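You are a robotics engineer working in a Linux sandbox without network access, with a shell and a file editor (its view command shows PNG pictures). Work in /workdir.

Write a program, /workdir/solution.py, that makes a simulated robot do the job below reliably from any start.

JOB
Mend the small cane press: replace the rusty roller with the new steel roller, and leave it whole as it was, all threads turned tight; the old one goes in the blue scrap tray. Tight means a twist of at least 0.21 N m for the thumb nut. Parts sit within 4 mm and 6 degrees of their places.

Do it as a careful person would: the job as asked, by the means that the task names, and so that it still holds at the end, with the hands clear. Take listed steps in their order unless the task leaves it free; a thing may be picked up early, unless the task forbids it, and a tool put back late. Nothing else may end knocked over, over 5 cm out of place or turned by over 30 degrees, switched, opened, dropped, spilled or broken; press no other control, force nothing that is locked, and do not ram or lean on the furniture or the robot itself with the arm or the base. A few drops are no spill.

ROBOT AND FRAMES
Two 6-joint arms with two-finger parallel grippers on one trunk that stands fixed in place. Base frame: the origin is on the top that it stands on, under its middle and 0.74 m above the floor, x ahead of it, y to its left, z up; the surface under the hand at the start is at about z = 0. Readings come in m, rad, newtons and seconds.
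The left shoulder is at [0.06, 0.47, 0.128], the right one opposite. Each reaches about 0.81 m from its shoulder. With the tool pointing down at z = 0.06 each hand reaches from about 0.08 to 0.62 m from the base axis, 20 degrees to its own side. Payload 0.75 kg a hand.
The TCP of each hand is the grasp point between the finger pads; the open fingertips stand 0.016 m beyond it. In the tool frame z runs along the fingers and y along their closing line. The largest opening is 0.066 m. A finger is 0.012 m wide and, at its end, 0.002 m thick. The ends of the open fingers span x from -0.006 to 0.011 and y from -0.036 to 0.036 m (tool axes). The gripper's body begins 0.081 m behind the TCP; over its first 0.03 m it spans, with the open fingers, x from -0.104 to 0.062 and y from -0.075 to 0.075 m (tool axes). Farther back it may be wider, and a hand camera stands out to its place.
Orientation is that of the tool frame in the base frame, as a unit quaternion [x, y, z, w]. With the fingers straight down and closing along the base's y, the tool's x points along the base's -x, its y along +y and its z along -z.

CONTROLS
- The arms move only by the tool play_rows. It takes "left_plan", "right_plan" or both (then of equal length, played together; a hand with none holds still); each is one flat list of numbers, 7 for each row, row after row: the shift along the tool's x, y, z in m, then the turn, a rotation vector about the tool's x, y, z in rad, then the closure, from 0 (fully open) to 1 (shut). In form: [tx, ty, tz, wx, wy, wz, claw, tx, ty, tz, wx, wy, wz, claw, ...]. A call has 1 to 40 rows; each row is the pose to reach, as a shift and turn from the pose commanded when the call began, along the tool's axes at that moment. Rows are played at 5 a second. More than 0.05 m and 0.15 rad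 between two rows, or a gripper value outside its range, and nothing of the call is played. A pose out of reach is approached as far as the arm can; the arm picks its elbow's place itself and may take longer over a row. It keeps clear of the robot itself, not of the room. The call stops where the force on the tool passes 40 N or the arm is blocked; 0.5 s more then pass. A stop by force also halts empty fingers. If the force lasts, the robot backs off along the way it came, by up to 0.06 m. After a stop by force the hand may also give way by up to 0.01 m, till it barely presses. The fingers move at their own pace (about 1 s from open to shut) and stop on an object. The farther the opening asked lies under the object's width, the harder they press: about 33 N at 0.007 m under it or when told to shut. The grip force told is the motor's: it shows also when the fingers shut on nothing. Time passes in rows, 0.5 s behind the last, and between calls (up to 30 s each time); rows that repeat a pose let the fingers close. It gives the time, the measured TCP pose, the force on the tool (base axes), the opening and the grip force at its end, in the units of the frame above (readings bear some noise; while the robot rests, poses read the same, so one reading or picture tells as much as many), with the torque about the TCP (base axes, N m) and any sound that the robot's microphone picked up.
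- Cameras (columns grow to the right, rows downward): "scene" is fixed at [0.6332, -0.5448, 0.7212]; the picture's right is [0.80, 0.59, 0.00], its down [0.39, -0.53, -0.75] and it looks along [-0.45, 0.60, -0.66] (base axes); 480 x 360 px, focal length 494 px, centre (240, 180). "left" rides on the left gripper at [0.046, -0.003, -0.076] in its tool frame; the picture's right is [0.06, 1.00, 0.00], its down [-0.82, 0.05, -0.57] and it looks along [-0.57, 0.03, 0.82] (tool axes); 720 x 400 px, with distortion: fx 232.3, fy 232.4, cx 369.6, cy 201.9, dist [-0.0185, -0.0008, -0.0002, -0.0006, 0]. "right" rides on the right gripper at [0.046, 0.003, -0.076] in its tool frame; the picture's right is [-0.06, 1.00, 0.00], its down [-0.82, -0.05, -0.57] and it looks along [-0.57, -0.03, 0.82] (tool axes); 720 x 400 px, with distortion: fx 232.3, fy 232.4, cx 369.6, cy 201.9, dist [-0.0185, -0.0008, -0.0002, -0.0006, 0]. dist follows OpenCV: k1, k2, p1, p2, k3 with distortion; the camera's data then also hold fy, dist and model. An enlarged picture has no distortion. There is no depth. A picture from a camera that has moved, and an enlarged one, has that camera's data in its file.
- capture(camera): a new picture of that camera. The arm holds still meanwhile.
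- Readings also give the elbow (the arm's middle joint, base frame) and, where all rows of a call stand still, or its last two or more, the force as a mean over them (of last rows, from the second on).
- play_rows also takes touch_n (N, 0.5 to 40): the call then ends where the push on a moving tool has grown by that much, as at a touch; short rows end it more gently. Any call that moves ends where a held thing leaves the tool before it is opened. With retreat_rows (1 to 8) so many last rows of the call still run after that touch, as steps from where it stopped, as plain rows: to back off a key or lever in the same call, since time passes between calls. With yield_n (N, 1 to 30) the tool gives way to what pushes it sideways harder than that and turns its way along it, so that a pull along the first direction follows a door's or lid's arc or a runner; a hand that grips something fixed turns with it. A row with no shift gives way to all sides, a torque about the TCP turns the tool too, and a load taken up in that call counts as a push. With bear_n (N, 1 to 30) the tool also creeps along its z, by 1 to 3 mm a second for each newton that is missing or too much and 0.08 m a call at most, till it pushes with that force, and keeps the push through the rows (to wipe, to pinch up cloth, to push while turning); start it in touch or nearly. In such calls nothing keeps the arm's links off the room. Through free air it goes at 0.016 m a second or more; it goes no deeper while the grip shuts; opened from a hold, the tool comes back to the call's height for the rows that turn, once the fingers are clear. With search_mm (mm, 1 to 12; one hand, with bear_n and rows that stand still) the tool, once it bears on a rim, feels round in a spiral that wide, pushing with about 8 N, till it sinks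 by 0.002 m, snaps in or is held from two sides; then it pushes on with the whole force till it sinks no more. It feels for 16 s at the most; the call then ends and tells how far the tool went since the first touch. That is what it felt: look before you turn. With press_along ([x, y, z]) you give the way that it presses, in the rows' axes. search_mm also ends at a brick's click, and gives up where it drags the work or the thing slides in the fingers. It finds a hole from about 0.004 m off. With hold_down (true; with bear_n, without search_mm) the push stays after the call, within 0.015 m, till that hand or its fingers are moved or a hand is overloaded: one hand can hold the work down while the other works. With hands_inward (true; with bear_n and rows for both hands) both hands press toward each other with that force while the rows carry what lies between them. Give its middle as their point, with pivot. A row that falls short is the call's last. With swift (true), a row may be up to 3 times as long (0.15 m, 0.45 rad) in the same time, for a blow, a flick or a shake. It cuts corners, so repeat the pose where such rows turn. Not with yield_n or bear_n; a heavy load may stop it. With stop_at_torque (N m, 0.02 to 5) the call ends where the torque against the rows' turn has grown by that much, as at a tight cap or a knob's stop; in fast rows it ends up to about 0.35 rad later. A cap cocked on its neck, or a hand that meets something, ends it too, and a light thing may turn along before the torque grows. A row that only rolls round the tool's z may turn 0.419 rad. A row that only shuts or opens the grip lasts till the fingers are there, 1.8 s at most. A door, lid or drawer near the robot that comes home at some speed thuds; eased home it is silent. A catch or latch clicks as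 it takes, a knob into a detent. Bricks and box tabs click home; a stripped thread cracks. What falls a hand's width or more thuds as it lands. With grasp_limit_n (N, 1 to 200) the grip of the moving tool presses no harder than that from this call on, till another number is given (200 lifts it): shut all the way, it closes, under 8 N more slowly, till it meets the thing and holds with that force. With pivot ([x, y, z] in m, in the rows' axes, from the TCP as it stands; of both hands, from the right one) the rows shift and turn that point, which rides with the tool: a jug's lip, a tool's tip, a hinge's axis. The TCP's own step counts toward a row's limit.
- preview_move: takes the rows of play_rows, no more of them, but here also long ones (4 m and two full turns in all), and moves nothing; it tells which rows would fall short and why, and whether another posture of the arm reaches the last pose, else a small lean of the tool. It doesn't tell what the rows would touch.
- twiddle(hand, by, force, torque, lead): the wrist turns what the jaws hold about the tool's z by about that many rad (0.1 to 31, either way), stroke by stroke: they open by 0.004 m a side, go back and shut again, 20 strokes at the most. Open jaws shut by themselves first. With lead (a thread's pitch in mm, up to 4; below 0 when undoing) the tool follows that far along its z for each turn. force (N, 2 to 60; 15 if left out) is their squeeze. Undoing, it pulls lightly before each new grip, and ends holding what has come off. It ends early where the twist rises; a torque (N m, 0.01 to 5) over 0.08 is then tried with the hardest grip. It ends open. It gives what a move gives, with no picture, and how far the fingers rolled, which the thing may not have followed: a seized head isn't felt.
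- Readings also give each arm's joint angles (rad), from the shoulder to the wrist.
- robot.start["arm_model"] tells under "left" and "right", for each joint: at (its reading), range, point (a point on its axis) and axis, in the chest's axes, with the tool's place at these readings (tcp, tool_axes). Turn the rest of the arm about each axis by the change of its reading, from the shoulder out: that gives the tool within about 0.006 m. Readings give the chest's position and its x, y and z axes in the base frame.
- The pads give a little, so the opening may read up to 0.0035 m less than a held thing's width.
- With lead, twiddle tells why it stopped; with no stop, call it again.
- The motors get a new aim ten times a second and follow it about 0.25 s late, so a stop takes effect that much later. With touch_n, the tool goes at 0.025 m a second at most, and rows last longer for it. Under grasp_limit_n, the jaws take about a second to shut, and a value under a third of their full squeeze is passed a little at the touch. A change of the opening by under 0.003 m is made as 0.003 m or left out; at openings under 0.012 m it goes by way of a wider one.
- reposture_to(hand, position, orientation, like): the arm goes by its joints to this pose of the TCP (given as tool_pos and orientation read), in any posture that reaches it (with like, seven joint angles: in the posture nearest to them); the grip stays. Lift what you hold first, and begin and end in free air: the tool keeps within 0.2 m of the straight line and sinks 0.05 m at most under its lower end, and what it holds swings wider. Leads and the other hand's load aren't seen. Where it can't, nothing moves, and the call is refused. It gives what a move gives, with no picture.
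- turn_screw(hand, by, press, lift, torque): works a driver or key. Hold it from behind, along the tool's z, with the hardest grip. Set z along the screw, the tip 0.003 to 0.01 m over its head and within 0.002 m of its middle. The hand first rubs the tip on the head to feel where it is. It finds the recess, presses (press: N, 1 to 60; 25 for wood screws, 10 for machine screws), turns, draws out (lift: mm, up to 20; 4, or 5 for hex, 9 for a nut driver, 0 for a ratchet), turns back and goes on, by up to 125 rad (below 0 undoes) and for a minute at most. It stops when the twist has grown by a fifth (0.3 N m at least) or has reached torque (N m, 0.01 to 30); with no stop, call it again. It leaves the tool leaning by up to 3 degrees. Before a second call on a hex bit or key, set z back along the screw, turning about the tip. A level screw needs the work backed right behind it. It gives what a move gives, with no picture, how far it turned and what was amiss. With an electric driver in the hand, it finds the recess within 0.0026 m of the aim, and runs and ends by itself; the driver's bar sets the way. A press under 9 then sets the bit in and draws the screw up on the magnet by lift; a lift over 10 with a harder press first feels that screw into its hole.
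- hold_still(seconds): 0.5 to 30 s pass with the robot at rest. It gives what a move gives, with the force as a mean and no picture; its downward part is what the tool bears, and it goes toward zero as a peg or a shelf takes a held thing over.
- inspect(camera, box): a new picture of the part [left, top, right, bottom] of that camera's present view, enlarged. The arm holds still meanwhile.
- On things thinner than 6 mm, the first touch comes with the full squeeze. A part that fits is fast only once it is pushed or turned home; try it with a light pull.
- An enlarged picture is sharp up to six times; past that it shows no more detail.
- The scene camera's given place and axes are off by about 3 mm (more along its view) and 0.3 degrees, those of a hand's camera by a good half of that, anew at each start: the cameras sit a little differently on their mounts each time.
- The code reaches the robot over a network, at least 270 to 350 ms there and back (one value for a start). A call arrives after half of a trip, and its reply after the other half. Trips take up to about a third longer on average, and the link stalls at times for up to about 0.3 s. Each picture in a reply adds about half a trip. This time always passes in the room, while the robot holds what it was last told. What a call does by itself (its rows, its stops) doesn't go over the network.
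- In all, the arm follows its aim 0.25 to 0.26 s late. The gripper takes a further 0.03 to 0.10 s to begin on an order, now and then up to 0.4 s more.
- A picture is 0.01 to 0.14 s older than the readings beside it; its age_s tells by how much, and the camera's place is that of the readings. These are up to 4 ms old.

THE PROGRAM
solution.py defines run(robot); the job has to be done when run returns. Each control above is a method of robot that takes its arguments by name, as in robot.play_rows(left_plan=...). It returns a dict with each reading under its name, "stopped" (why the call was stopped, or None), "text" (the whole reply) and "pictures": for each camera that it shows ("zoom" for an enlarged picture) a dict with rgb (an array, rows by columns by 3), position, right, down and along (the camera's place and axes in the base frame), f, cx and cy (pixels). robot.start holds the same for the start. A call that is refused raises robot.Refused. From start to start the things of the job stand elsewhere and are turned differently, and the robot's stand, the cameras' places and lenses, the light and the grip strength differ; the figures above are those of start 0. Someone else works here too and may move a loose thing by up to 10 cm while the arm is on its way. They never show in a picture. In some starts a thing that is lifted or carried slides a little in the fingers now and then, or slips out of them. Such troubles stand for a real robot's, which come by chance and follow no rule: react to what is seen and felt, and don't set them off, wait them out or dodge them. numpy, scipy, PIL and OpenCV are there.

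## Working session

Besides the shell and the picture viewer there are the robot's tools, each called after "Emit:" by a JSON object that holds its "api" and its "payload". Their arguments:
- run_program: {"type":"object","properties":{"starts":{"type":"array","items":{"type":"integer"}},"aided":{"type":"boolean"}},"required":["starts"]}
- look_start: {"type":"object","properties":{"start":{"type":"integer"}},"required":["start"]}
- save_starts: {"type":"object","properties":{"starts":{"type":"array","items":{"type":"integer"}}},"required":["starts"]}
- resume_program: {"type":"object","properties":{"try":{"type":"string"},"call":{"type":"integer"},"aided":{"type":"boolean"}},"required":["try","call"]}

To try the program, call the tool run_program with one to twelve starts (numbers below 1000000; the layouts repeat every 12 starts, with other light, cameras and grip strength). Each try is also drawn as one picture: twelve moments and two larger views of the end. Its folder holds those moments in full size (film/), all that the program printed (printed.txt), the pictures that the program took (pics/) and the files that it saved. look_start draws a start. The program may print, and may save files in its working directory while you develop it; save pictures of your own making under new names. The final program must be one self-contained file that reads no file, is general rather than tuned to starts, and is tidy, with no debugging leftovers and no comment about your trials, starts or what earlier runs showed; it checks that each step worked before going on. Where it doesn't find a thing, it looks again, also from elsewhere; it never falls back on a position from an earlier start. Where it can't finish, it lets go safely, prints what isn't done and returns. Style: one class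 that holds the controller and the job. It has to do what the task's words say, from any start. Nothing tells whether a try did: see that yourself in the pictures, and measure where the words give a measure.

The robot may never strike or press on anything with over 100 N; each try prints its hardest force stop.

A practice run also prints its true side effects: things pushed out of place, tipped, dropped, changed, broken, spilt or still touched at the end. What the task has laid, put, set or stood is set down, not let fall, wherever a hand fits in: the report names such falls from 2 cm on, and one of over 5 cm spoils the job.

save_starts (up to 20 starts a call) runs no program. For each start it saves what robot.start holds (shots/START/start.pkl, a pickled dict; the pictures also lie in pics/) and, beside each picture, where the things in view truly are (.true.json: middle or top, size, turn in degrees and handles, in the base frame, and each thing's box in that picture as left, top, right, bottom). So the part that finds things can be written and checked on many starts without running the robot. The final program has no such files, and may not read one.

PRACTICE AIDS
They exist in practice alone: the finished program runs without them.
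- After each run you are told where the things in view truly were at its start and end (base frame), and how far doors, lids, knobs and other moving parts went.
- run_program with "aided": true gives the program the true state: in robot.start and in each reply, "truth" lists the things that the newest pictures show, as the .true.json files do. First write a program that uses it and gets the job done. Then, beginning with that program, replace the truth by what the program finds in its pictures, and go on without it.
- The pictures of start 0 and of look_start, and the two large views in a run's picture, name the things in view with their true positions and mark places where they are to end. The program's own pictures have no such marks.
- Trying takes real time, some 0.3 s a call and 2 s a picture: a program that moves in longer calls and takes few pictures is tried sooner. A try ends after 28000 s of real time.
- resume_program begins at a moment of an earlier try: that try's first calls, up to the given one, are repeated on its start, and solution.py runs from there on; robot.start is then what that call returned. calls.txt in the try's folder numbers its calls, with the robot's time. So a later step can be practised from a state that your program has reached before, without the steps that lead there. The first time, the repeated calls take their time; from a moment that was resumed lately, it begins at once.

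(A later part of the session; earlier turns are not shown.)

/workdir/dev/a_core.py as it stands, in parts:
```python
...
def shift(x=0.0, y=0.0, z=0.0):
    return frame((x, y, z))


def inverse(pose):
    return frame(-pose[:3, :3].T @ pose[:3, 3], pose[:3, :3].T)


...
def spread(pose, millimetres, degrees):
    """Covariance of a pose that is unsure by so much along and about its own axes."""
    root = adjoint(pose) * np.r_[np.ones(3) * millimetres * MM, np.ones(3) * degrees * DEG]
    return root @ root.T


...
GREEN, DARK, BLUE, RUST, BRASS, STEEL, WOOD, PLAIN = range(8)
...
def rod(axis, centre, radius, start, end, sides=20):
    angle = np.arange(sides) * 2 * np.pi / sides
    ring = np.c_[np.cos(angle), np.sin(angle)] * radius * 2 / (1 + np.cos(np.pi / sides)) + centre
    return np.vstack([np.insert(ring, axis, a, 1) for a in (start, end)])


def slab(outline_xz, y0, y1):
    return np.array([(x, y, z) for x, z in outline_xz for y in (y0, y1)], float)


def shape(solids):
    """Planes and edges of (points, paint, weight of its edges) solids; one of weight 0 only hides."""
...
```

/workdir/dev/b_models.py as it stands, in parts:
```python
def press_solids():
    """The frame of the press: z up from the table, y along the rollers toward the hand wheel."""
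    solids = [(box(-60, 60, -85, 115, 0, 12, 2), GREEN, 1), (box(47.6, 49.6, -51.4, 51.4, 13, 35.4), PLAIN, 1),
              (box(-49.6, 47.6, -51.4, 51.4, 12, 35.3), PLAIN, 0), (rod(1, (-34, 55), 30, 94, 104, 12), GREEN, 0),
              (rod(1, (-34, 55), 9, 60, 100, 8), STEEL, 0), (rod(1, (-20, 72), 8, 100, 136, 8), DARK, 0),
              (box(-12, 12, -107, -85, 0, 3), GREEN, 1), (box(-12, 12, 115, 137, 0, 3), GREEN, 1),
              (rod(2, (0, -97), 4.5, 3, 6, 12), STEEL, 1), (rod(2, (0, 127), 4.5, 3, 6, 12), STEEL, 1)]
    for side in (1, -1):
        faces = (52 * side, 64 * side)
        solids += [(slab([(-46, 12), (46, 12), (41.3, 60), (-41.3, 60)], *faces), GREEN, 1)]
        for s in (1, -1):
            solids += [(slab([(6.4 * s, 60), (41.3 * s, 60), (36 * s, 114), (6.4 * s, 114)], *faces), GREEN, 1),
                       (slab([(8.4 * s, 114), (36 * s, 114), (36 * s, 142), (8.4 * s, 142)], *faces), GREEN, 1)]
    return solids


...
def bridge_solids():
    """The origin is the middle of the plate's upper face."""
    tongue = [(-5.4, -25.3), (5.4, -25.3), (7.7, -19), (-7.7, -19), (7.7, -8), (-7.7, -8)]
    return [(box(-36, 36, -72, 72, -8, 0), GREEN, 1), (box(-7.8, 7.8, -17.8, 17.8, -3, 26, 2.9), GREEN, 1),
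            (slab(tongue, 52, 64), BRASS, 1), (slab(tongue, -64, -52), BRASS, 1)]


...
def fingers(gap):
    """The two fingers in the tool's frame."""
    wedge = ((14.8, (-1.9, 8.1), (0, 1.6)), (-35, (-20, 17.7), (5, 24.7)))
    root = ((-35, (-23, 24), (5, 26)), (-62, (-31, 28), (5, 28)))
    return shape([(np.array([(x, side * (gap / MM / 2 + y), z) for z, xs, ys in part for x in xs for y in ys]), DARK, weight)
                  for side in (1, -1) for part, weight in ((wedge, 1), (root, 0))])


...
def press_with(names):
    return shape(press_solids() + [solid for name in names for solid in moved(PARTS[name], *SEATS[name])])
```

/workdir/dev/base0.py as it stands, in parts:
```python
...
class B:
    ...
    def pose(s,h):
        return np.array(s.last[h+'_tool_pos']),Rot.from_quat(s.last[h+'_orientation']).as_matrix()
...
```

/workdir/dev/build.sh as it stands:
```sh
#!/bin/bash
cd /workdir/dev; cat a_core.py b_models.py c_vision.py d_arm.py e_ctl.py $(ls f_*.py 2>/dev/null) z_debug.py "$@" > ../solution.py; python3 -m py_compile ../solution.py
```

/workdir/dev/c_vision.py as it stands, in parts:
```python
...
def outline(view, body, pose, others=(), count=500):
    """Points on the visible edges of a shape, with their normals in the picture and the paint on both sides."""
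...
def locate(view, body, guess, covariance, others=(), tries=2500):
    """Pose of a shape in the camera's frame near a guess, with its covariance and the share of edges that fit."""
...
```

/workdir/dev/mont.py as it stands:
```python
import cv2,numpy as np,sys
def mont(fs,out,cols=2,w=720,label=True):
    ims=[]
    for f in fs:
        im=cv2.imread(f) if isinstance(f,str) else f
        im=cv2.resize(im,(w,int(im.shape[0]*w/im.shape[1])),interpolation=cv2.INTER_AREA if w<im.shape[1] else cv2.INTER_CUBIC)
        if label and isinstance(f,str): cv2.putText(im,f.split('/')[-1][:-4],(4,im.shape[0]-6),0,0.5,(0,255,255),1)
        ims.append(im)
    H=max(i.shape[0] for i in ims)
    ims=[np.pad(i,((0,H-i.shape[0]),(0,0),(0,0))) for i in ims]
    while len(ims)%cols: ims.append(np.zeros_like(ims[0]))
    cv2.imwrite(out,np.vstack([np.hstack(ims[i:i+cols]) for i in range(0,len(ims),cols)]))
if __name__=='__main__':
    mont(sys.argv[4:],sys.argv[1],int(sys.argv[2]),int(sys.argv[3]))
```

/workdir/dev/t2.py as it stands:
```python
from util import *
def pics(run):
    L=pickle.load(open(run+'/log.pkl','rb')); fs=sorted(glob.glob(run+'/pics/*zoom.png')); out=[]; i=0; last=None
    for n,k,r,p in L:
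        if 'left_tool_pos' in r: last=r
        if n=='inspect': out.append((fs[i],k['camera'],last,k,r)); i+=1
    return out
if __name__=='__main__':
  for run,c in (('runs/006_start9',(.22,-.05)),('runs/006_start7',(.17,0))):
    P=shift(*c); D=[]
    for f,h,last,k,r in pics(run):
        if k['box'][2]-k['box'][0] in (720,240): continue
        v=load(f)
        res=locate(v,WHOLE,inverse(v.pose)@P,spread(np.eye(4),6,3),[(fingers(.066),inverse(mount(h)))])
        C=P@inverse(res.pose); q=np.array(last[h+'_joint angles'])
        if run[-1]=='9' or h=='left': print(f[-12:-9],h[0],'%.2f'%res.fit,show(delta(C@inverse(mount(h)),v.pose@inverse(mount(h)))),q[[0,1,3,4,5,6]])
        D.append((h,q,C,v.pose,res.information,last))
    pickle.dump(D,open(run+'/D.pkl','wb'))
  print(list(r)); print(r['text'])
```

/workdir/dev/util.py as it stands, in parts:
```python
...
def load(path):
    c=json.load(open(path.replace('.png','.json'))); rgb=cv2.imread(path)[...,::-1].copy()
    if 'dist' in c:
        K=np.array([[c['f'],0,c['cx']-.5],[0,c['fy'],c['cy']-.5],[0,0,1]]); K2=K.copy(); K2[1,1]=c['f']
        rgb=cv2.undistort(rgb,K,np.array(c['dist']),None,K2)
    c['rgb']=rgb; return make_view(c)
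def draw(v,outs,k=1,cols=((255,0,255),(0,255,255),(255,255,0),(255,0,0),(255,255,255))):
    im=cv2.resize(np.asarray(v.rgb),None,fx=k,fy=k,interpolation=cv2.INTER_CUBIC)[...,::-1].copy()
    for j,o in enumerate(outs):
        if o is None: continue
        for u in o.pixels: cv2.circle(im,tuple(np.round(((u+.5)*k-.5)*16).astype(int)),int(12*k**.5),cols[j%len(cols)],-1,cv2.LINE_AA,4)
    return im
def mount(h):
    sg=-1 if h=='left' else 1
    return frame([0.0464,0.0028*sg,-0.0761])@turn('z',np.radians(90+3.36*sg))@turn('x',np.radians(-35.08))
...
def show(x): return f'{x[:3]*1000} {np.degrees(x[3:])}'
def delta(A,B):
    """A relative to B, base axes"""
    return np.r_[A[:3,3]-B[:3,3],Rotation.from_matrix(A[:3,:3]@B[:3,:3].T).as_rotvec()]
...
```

View /tmp/m.png

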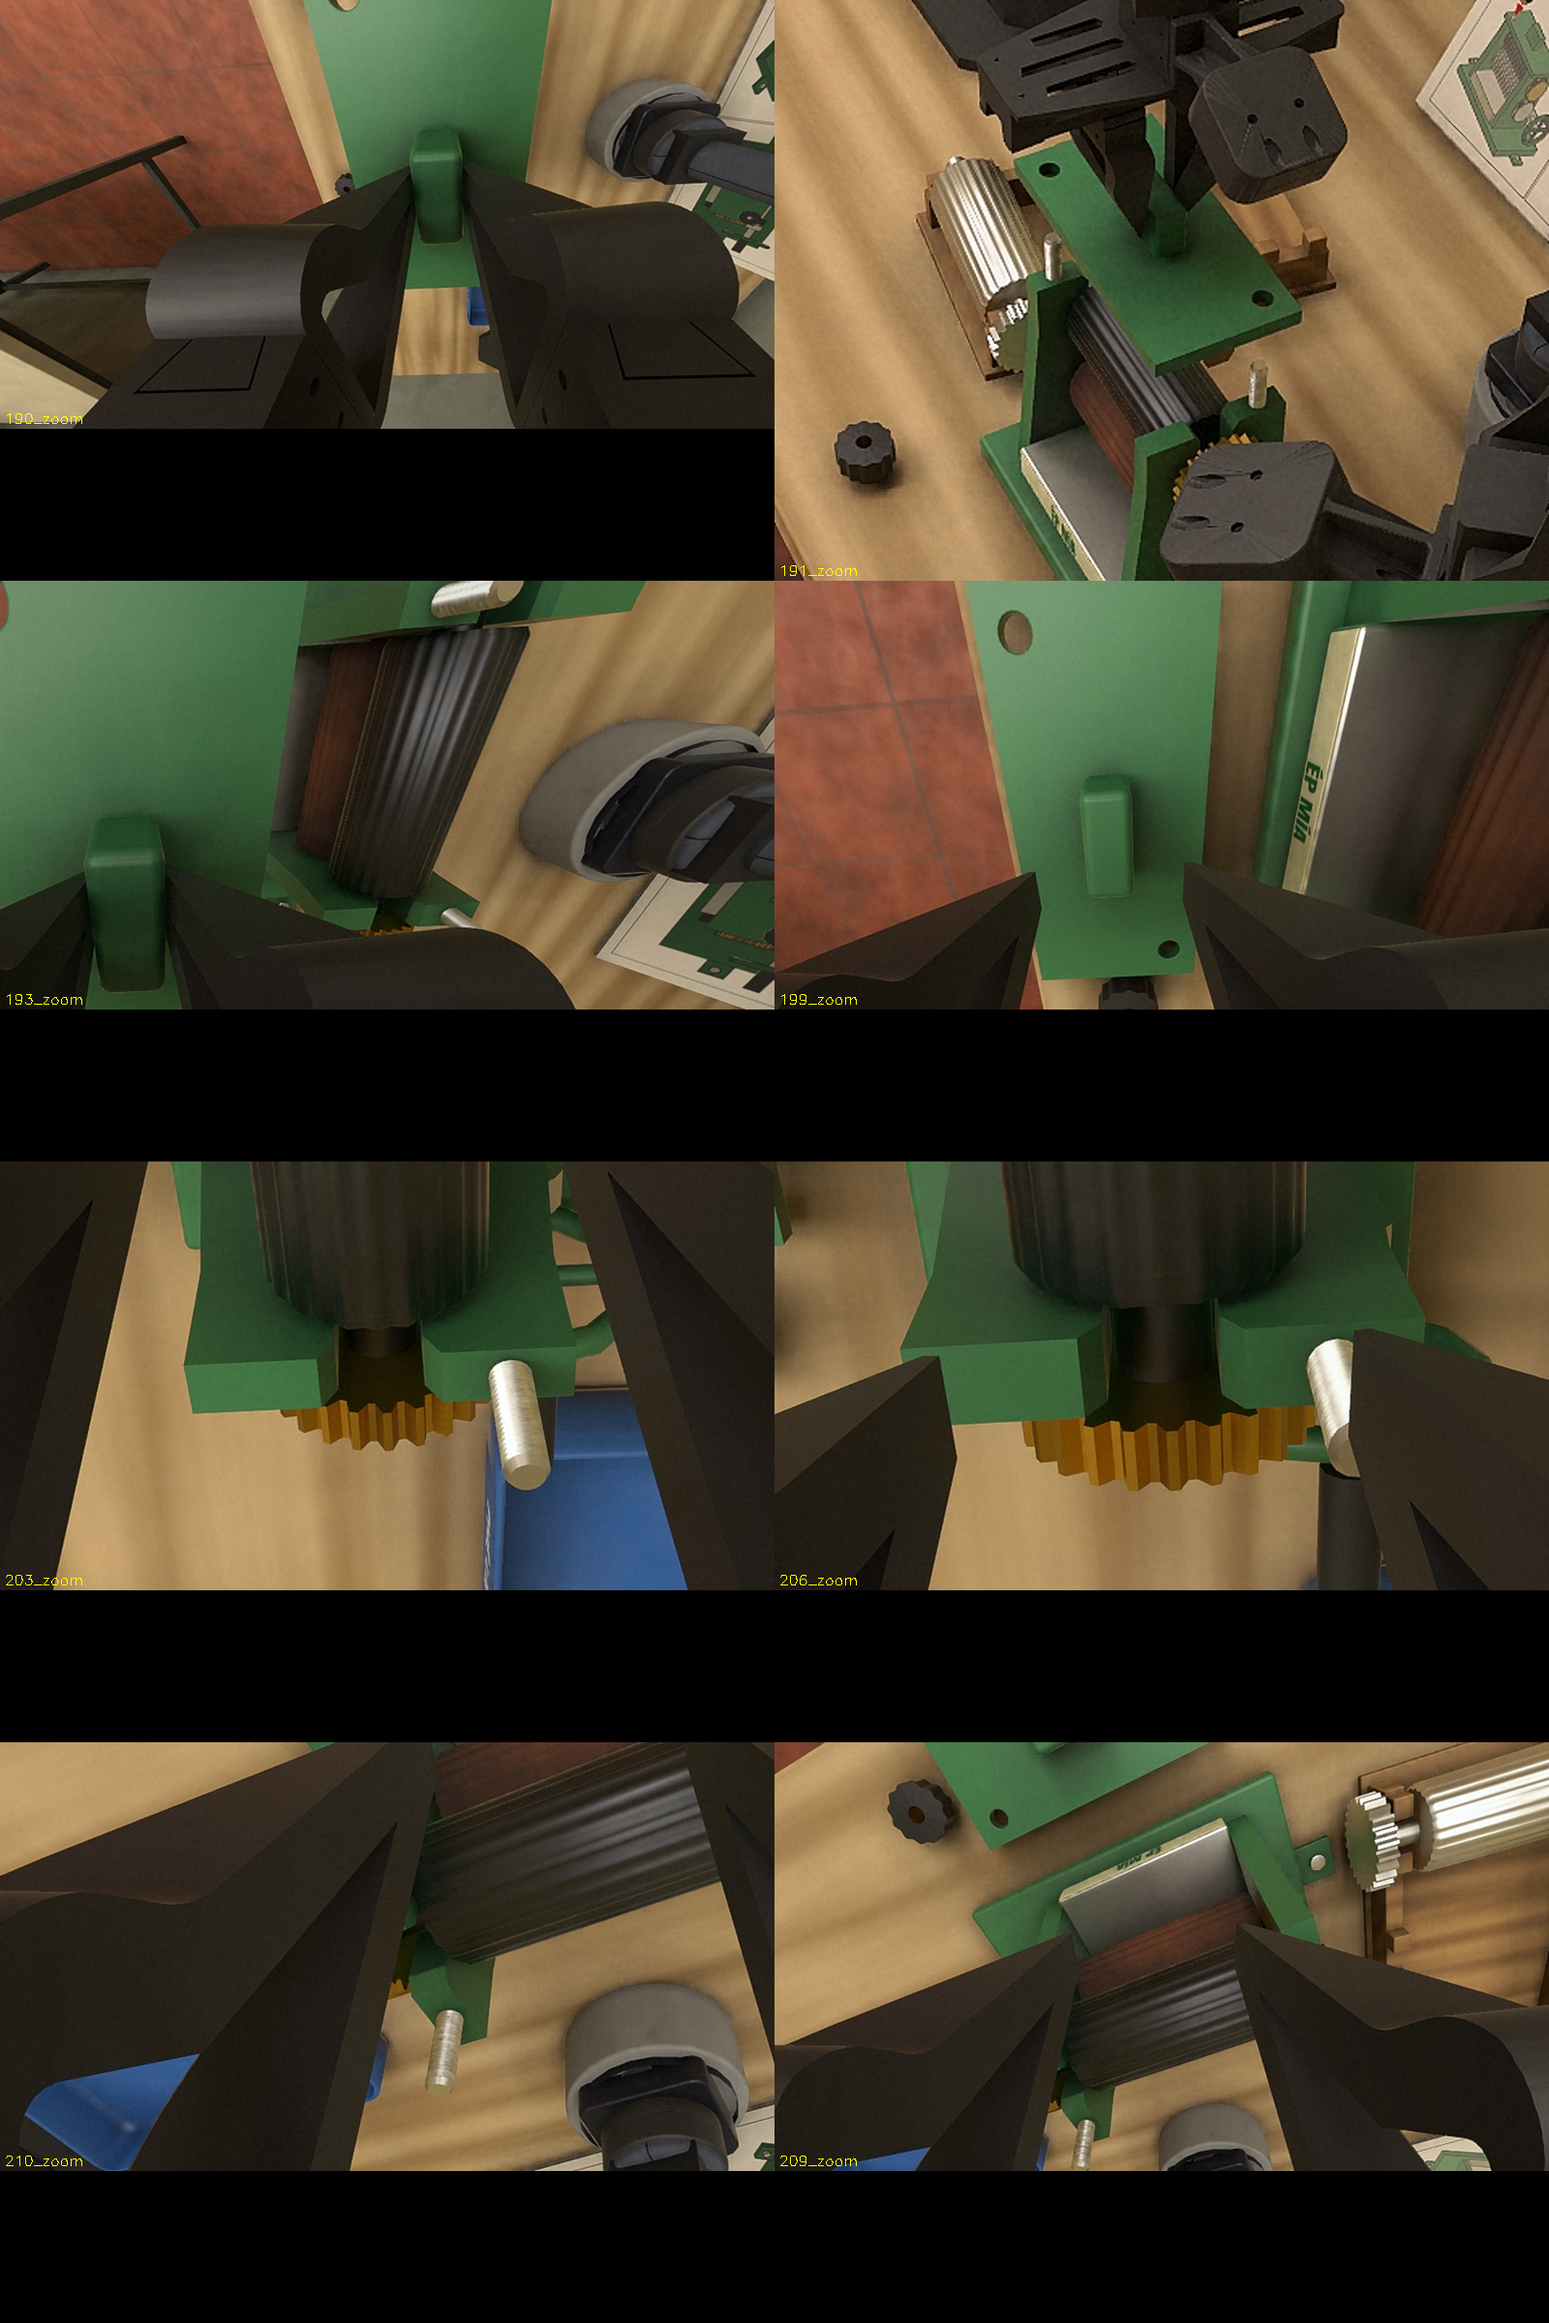

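```bash
cd /workdir/dev; cat util.py fitgeo.py t7.py; cat ../runs/010_start9/pics/203_zoom.json
```

```text
import sys, json, pickle, glob, time
sys.path.insert(0,'/workdir/dev')
from mont import mont
for _f in ('a_core','b_models','c_vision'): exec(open(f'/workdir/dev/{_f}.py').read())
np.set_printoptions(precision=2,suppress=True,linewidth=170)
def load(path):
    c=json.load(open(path.replace('.png','.json'))); rgb=cv2.imread(path)[...,::-1].copy()
    if 'dist' in c:
        K=np.array([[c['f'],0,c['cx']-.5],[0,c['fy'],c['cy']-.5],[0,0,1]]); K2=K.copy(); K2[1,1]=c['f']
        rgb=cv2.undistort(rgb,K,np.array(c['dist']),None,K2)
    c['rgb']=rgb; return make_view(c)
def draw(v,outs,k=1,cols=((255,0,255),(0,255,255),(255,255,0),(255,0,0),(255,255,255))):
    im=cv2.resize(np.asarray(v.rgb),None,fx=k,fy=k,interpolation=cv2.INTER_CUBIC)[...,::-1].copy()
    for j,o in enumerate(outs):
        if o is None: continue
        for u in o.pixels: cv2.circle(im,tuple(np.round(((u+.5)*k-.5)*16).astype(int)),int(12*k**.5),cols[j%len(cols)],-1,cv2.LINE_AA,4)
    return im
def mount(h):
    sg=-1 if h=='left' else 1
    return frame([0.0464,0.0028*sg,-0.0761])@turn('z',np.radians(90+3.36*sg))@turn('x',np.radians(-35.08))
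def tool(r,h): return frame(r[h+'_tool_pos'],Rotation.from_quat(r[h+'_orientation']).as_matrix())
def show(x): return f'{x[:3]*1000} {np.degrees(x[3:])}'
def delta(A,B):
    """A relative to B, base axes"""
    return np.r_[A[:3,3]-B[:3,3],Rotation.from_matrix(A[:3,:3]@B[:3,:3].T).as_rotvec()]
def scatter(sets,w=240,h=170,title=''):
    im=np.full((h,w,3),255,np.uint8); X=np.concatenate([s[0] for s in sets]); Y=np.concatenate([s[1] for s in sets])
    x0,x1,y0,y1=X.min(),X.max()+1e-9,Y.min(),Y.max()+1e-9
    f=lambda x,y:(int(8+(x-x0)/(x1-x0)*(w-16)),int(h-16-(y-y0)/(y1-y0)*(h-32)))
    cv2.line(im,f(0,y0),f(0,y1),(200,200,200)); cv2.line(im,f(x0,0),f(x1,0),(200,200,200))
    for s,c in zip(sets,((200,0,0),(0,0,220),(0,150,0),(0,0,0))):
        for x,y in zip(*s): cv2.circle(im,f(x,y),1,c,-1)
    cv2.putText(im,f'{title} y {y0:.2f}..{y1:.2f}',(3,11),0,.38,(0,0,0)); cv2.putText(im,f'x {x0:.1f}..{x1:.1f}',(3,h-3),0,.38,(0,0,0)); cv2.rectangle(im,(0,0),(w-1,h-1),(0,0,0))
    return im
import sys; sys.path.insert(0,'dev')
from vis0 import *
from mont import mont
def mount(h):
    sg=-1 if h=='left' else 1
    R=np.array([[-0.0585*sg,0.9983,0],[-0.8205,-0.048*sg,-0.5696],[-0.5686,-0.0333*sg,0.8219]]).T
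    return frame([0.0462,0.003*sg,-0.076],Rot.from_matrix(R).as_matrix())
def finger_occ(gap=66):
    S=[]
    for s in (1,-1):
        g=gap/2-1.5
        S.append((np.array([(x,s*(g+y),z) for z,xs,ys in ((18,(-7,8),(0,6)),(-65,(-20,24),(0,50))) for x in xs for y in ys]),9,0))
    return body(S)
def fit(model,P0,free,views,Ls=(8,6,4,3,3,2),fixT=False,verbose=True):
    """views: list of NS(v,T,occ,opt)"""
    P=dict(P0); nf=len(free)
    for L in Ls:
        cache={}
        rows=[];res=[];W=[];outs=[]
        for i,w in enumerate(views):
            key=str(w.opt)
            if key not in cache:
                b=model(P,**w.opt); dV=[]
                V0=np.vstack([s[0] for s in model(P,raw=True,**w.opt)])
                for k in free:
                    Q=dict(P); Q[k]+=.01; dV.append((np.vstack([s[0] for s in model(Q,raw=True,**w.opt)])-V0)/.01)
                cache[key]=b,np.array(dV)
            b,dV=cache[key]
            o=outline(w.v,b,w.T,[(b,w.T)]+w.occ,3); d,c=nearest(w.v,o,L); J=jac(w.v,o,w.T); outs.append(o)
            A=np.zeros((len(d),nf+6*len(views)))
            if nf:
                dP=dV[:,b.edges[o.e,0]]*(1-o.fr)[:,None]+dV[:,b.edges[o.e,1]]*o.fr[:,None]
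                A[:,:nf]=np.einsum('kni,ni->nk',dP,J[:,:3])/1000
            A[:,nf+6*i:nf+6*i+6]=J*[1e-3,1e-3,1e-3,.0175,.0175,.0175]
            rows.append(A);res.append(d);W.append(c*o.w); w.d=d;w.c=c;w.o=o
        A=np.vstack(rows);r=np.concatenate(res);W=np.concatenate(W); x=np.zeros(A.shape[1])
        for it in range(6):
            e=r-A@x; w_=W/(1+(e/max(.5,L/4))**2)**2 if it else W
            H=A.T@(A*w_[:,None])+np.eye(len(x))*3; x=np.linalg.solve(H,A.T@(w_*r))
        for k,dx in zip(free,x): P[k]+=dx
        for i,w in enumerate(views): w.T=w.T@twist(x[nf+6*i:][:6]*[1e-3,1e-3,1e-3,.0175,.0175,.0175])
    if verbose:
        sd=np.sqrt(np.diag(np.linalg.inv(H)))
        print(', '.join(f'{k}={P[k]:.1f}'+('?' if s>.3 else '') for k,s in zip(free,sd)))
        print('med res',[round(float(np.median(np.abs(w.d[w.c>.3]))),2) for w in views])
    return P
from util import *
import t2, vis0, fitgeo
print(mount('right')[:3,:3].T)
P0=dict(zt=16.3,xa=-2.5,xb=7.3,t=2.,y0=0.,xc=-22.,xd=17.5,yi=6.3,yo=20.)
def solids(p,gap):
    p=Record(**p); out=[]
    for s in (1,-1):
        g=gap*500
        out.append((np.array([(x,s*(g+y),z) for z,xs,ys in ((p.zt,(p.xa,p.xb),(p.y0,p.y0+p.t)),(-35,(p.xc,p.xd),(p.yi,p.yo))) for x in xs for y in ys]),DARK,1))
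    return out
def occ(gap): return [(np.array([(x,s*(gap*500+y),z) for z,xs,ys in ((-35,(-23,24),(5,26)),(-62,(-31,28),(5,28))) for x in xs for y in ys]),DARK,0) for s in (1,-1)]
G=pickle.load(open('dev/groups.pkl','rb')); views=[]; groups=[]
for run,h,e,C in G:
    R=mount(h)[:3,:3]; e=e.copy(); t=R@e[:3]; t[2]=0; e[:3]=R.T@t; C=np.zeros((6,6)); C[:3,:3]=R.T@np.diag([.0003,.0003,.0015])**2@R; C[3:,3:]=np.eye(3)*.003**2; e[3:]=0
    groups.append(Record(h=h,e0=e,e=e.copy(),C=C))
    for f,hh,last,k,r in t2.pics(run):
        if hh==h and k['box'][2]-k['box'][0] in (720,240) and last[h+'_finger_gap']>.02: views.append(Record(v=vis0.load(f),g=len(groups)-1,gap=last[h+'_finger_gap']))
for i in range(12):
    for h in ('left','right'):
        groups.append(Record(h=h,e0=np.zeros(6),e=np.zeros(6),C=np.diag([.0012]*3+[.003]*3)**2)); views.append(Record(v=vis0.load(f'shots/{i}/pics/000_{h}.png'),g=len(groups)-1,gap=.066))
P=dict(P0); free=list(P); nf=len(free)
for L in (12,12,8,6,4,3,2,2):
    H=np.zeros((nf+6*len(groups),)*2); bb=np.zeros(len(H)); meds=[]
    for w in views:
        g=groups[w.g]; T=inverse(mount(g.h)@from_twist(g.e)); S=solids(P,w.gap); b=vis0.body(S+occ(w.gap)); V0=np.vstack([s[0] for s in S]); dV=[]
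        for k in free:
            Q=dict(P); Q[k]+=.01; dV.append((np.vstack([s[0] for s in solids(Q,w.gap)])-V0)/.01)
        dV=np.array(dV); o=vis0.outline(w.v,b,T,[(b,T)],3); m=(o.paint==-1).any(1); o=Record(**{k:x[m] for k,x in vars(o).items()}); w.o=o
        d,c=vis0.nearest(w.v,o,L); Jb=vis0.jac(w.v,o,T)
        dP=dV[:,b.edges[o.e,0]]*(1-o.fr)[:,None]+dV[:,b.edges[o.e,1]]*o.fr[:,None]
        A=np.zeros((len(d),len(H))); A[:,:nf]=np.einsum('kni,ni->nk',dP,Jb[:,:3])/1000; A[:,nf+6*w.g:nf+6*w.g+6]=-normal_jacobian(w.v,o.P,o.n)
        ww=c/(1+(d/(L*.4))**2)**2; H+=A.T@(A*ww[:,None]); bb+=A.T@(ww*d); meds.append(np.median(np.abs(d[c>.3])))
    H[:nf,:nf]+=np.eye(nf)*(1e4 if L>10 else .3)
    for i,g in enumerate(groups):
        s=slice(nf+6*i,nf+6*i+6); K=np.linalg.inv(g.C); H[s,s]+=K; bb[s]-=K@(g.e-g.e0)
    x=np.linalg.solve(H,bb)
    for k,dx in zip(free,x): P[k]+=dx
    for i,g in enumerate(groups): g.e=g.e+x[nf+6*i:][:6]
np.set_printoptions(precision=2)
print({k:round(float(v),2) for k,v in P.items()},np.median(meds),np.max(meds))
E=np.array([mount(g.h)[:3,:3]@g.e[:3] for g in groups])*1000; print(E[:4],E[4:].mean(0),E[4:].std(0))
mont([vis0.draw(w.v,[w.o]) for w in [views[i] for i in (0,1,5,-1)]],'pics/m.png',2,640)
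{"position": [0.2169, -0.1326, 0.3035], "right": [-0.9952, 0.0963, -0.0198], "down": [0.0698, 0.8338, 0.5476], "along": [0.0692, 0.5437, -0.8365], "f": 1072.2, "cx": 320.5, "cy": 92.0, "age_s": 0.021}
```

```bash
cd /workdir/dev; python3 - <<'E'
s=open('b_models.py').read()
s=s.replace('''(slab([(8.4 * s, 114), (36 * s, 114), (36 * s, 142), (8.4 * s, 142)], *faces), GREEN, 1)]
''','''(slab([(8.4 * s, 114), (36 * s, 114), (36 * s, 142), (11.4 * s, 142), (8.4 * s, 137)], *faces), GREEN, 1)]
        stud = (-24 * side, 58 * side)
        solids += [(np.vstack([rod(2, stud, 4, 142, 167, 12), rod(2, stud, 3, 167, 168, 12)]), STEEL, 1)]
''')
s=s.replace('''(slab(tongue, 52, 64), BRASS, 1), (slab(tongue, -64, -52), BRASS, 1)]''','''(slab(tongue, 52, 64), BRASS, 1), (slab(tongue, -64, -52), BRASS, 1),
            (rod(2, (24, -58), 4.8, -1, 0.05, 16), PLAIN, 1), (rod(2, (-24, 58), 4.8, -1, 0.05, 16), PLAIN, 1)]''')
open('b_models.py','w').write(s)
E
cat > t11.py <<'E'
from util import *
run='/workdir/runs/010_start9/pics/'
P=shift(.22,-.05); ims=[]
body=press_with(['top roller','rusty roller'])
for n,gap in ((203,.036),(206,.036),(210,.036),(191,0)):
    v=load(run+f'{n}_zoom.png'); g=inverse(v.pose)@P
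    tl=v.pose@inverse(mount('right'))
    oth=[(fingers(gap),inverse(mount('right')))] if gap else []
    f=locate(v,body,g,spread(np.eye(4),4,2) if gap else spread(np.eye(4),4,.4),oth,6000)
    f=locate(v,body,f.pose,spread(np.eye(4),1,.3),oth,3000)
    print(n,f.fit,show(delta(v.pose@f.pose,P)))
    ims.append(draw(v,[outline(v,body,f.pose,oth,1200)],1.4))
body=shape(bridge_solids())
for n,T in ((199,shift(.344,-.048,.0253)),(191,shift(.219,-.052,.209))):
    v=load(run+f'{n}_zoom.png'); g=inverse(v.pose)@T
    oth=[(fingers(.036),inverse(mount('right')))] if n==199 else []
    f=locate(v,body,g,spread(np.eye(4),4,2 if n==199 else .4),oth,6000);f=locate(v,body,f.pose,spread(np.eye(4),1,.3),oth,3000)
    print(n,f.fit); ims.append(draw(v,[outline(v,body,f.pose,oth,1200)],1.4))
mont(ims,'/tmp/m.png',2,1000)
E
python3 t11.py
```

```text
203 0.7455152775271541 [ 6.66 -9.43 -3.59] [-1.88 -0.75 -1.76]
206 0.5913493295003949 [ 4.27 -9.21 -1.12] [-2.1  -0.86 -1.83]
210 0.6996414008610202 [ 4.44 -8.26 -3.05] [-2.15 -0.92 -1.77]
191 0.6743719025760926 [ 2.32  1.85 -3.31] [-0.01 -0.13  0.09]
199 0.8810797334364098
191 0.8368176361524109
```

View /tmp/m.png

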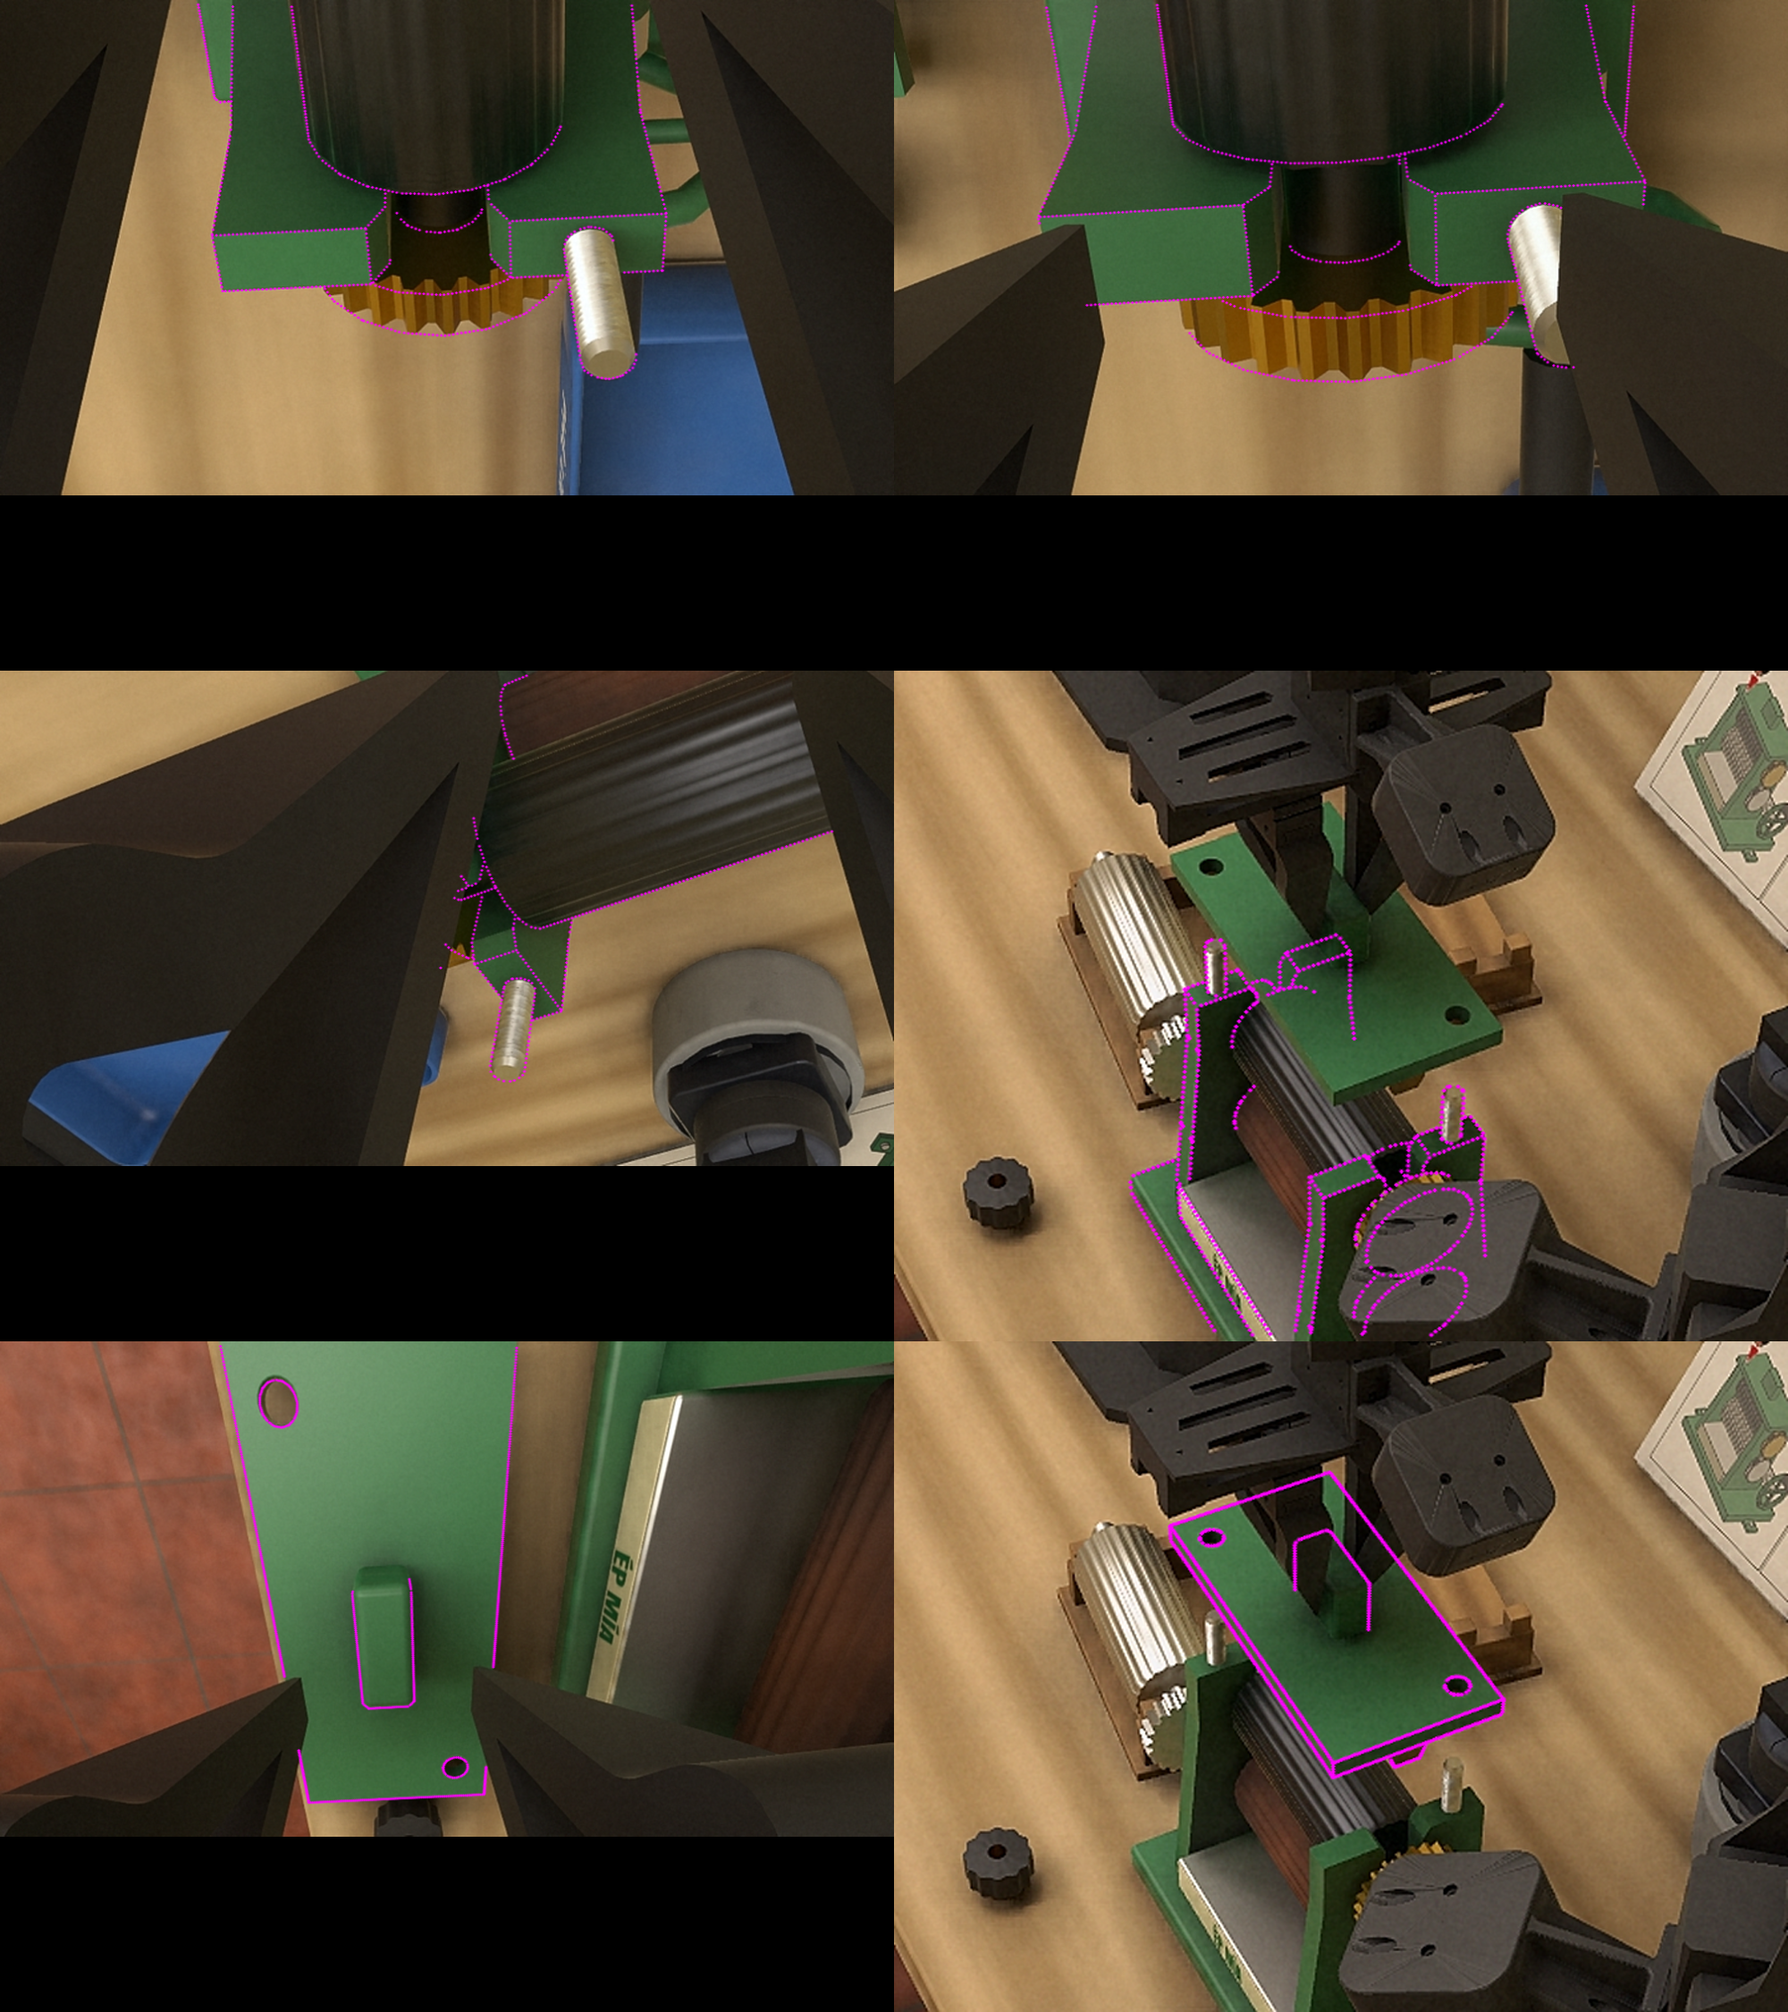

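```bash
cd /workdir; python3 dev/mont.py /tmp/m.png 4 480 $(for i in 0 1 2 3 4 5 6 7 8 9 10 11; do echo shots/$i/pics/000_scene.png; done); python3 - <<'E'
import pickle,json,numpy as np
for i in range(12):
    s=pickle.load(open(f'/workdir/shots/{i}/start.pkl','rb')); p=s['pictures']['scene']
    T={}
    for c in ('scene','left','right'):
        t=json.load(open(f'/workdir/shots/{i}/pics/000_{c}.true.json'))
        for x in (t if isinstance(t,list) else t.get('things',t)): T[x['name']]=(x['centre'][:2],x['yaw'])
    print(i,np.round(p['position'],2),round(p['f']),s['left_tool_pos'],s['right_tool_pos'],[T.get(k) for k in('press bridge','roller rest','blue scrap tray')])
E
```

```text
Traceback (most recent call last):
  File "<stdin>", line 7, in <module>
KeyError: 'centre'
```

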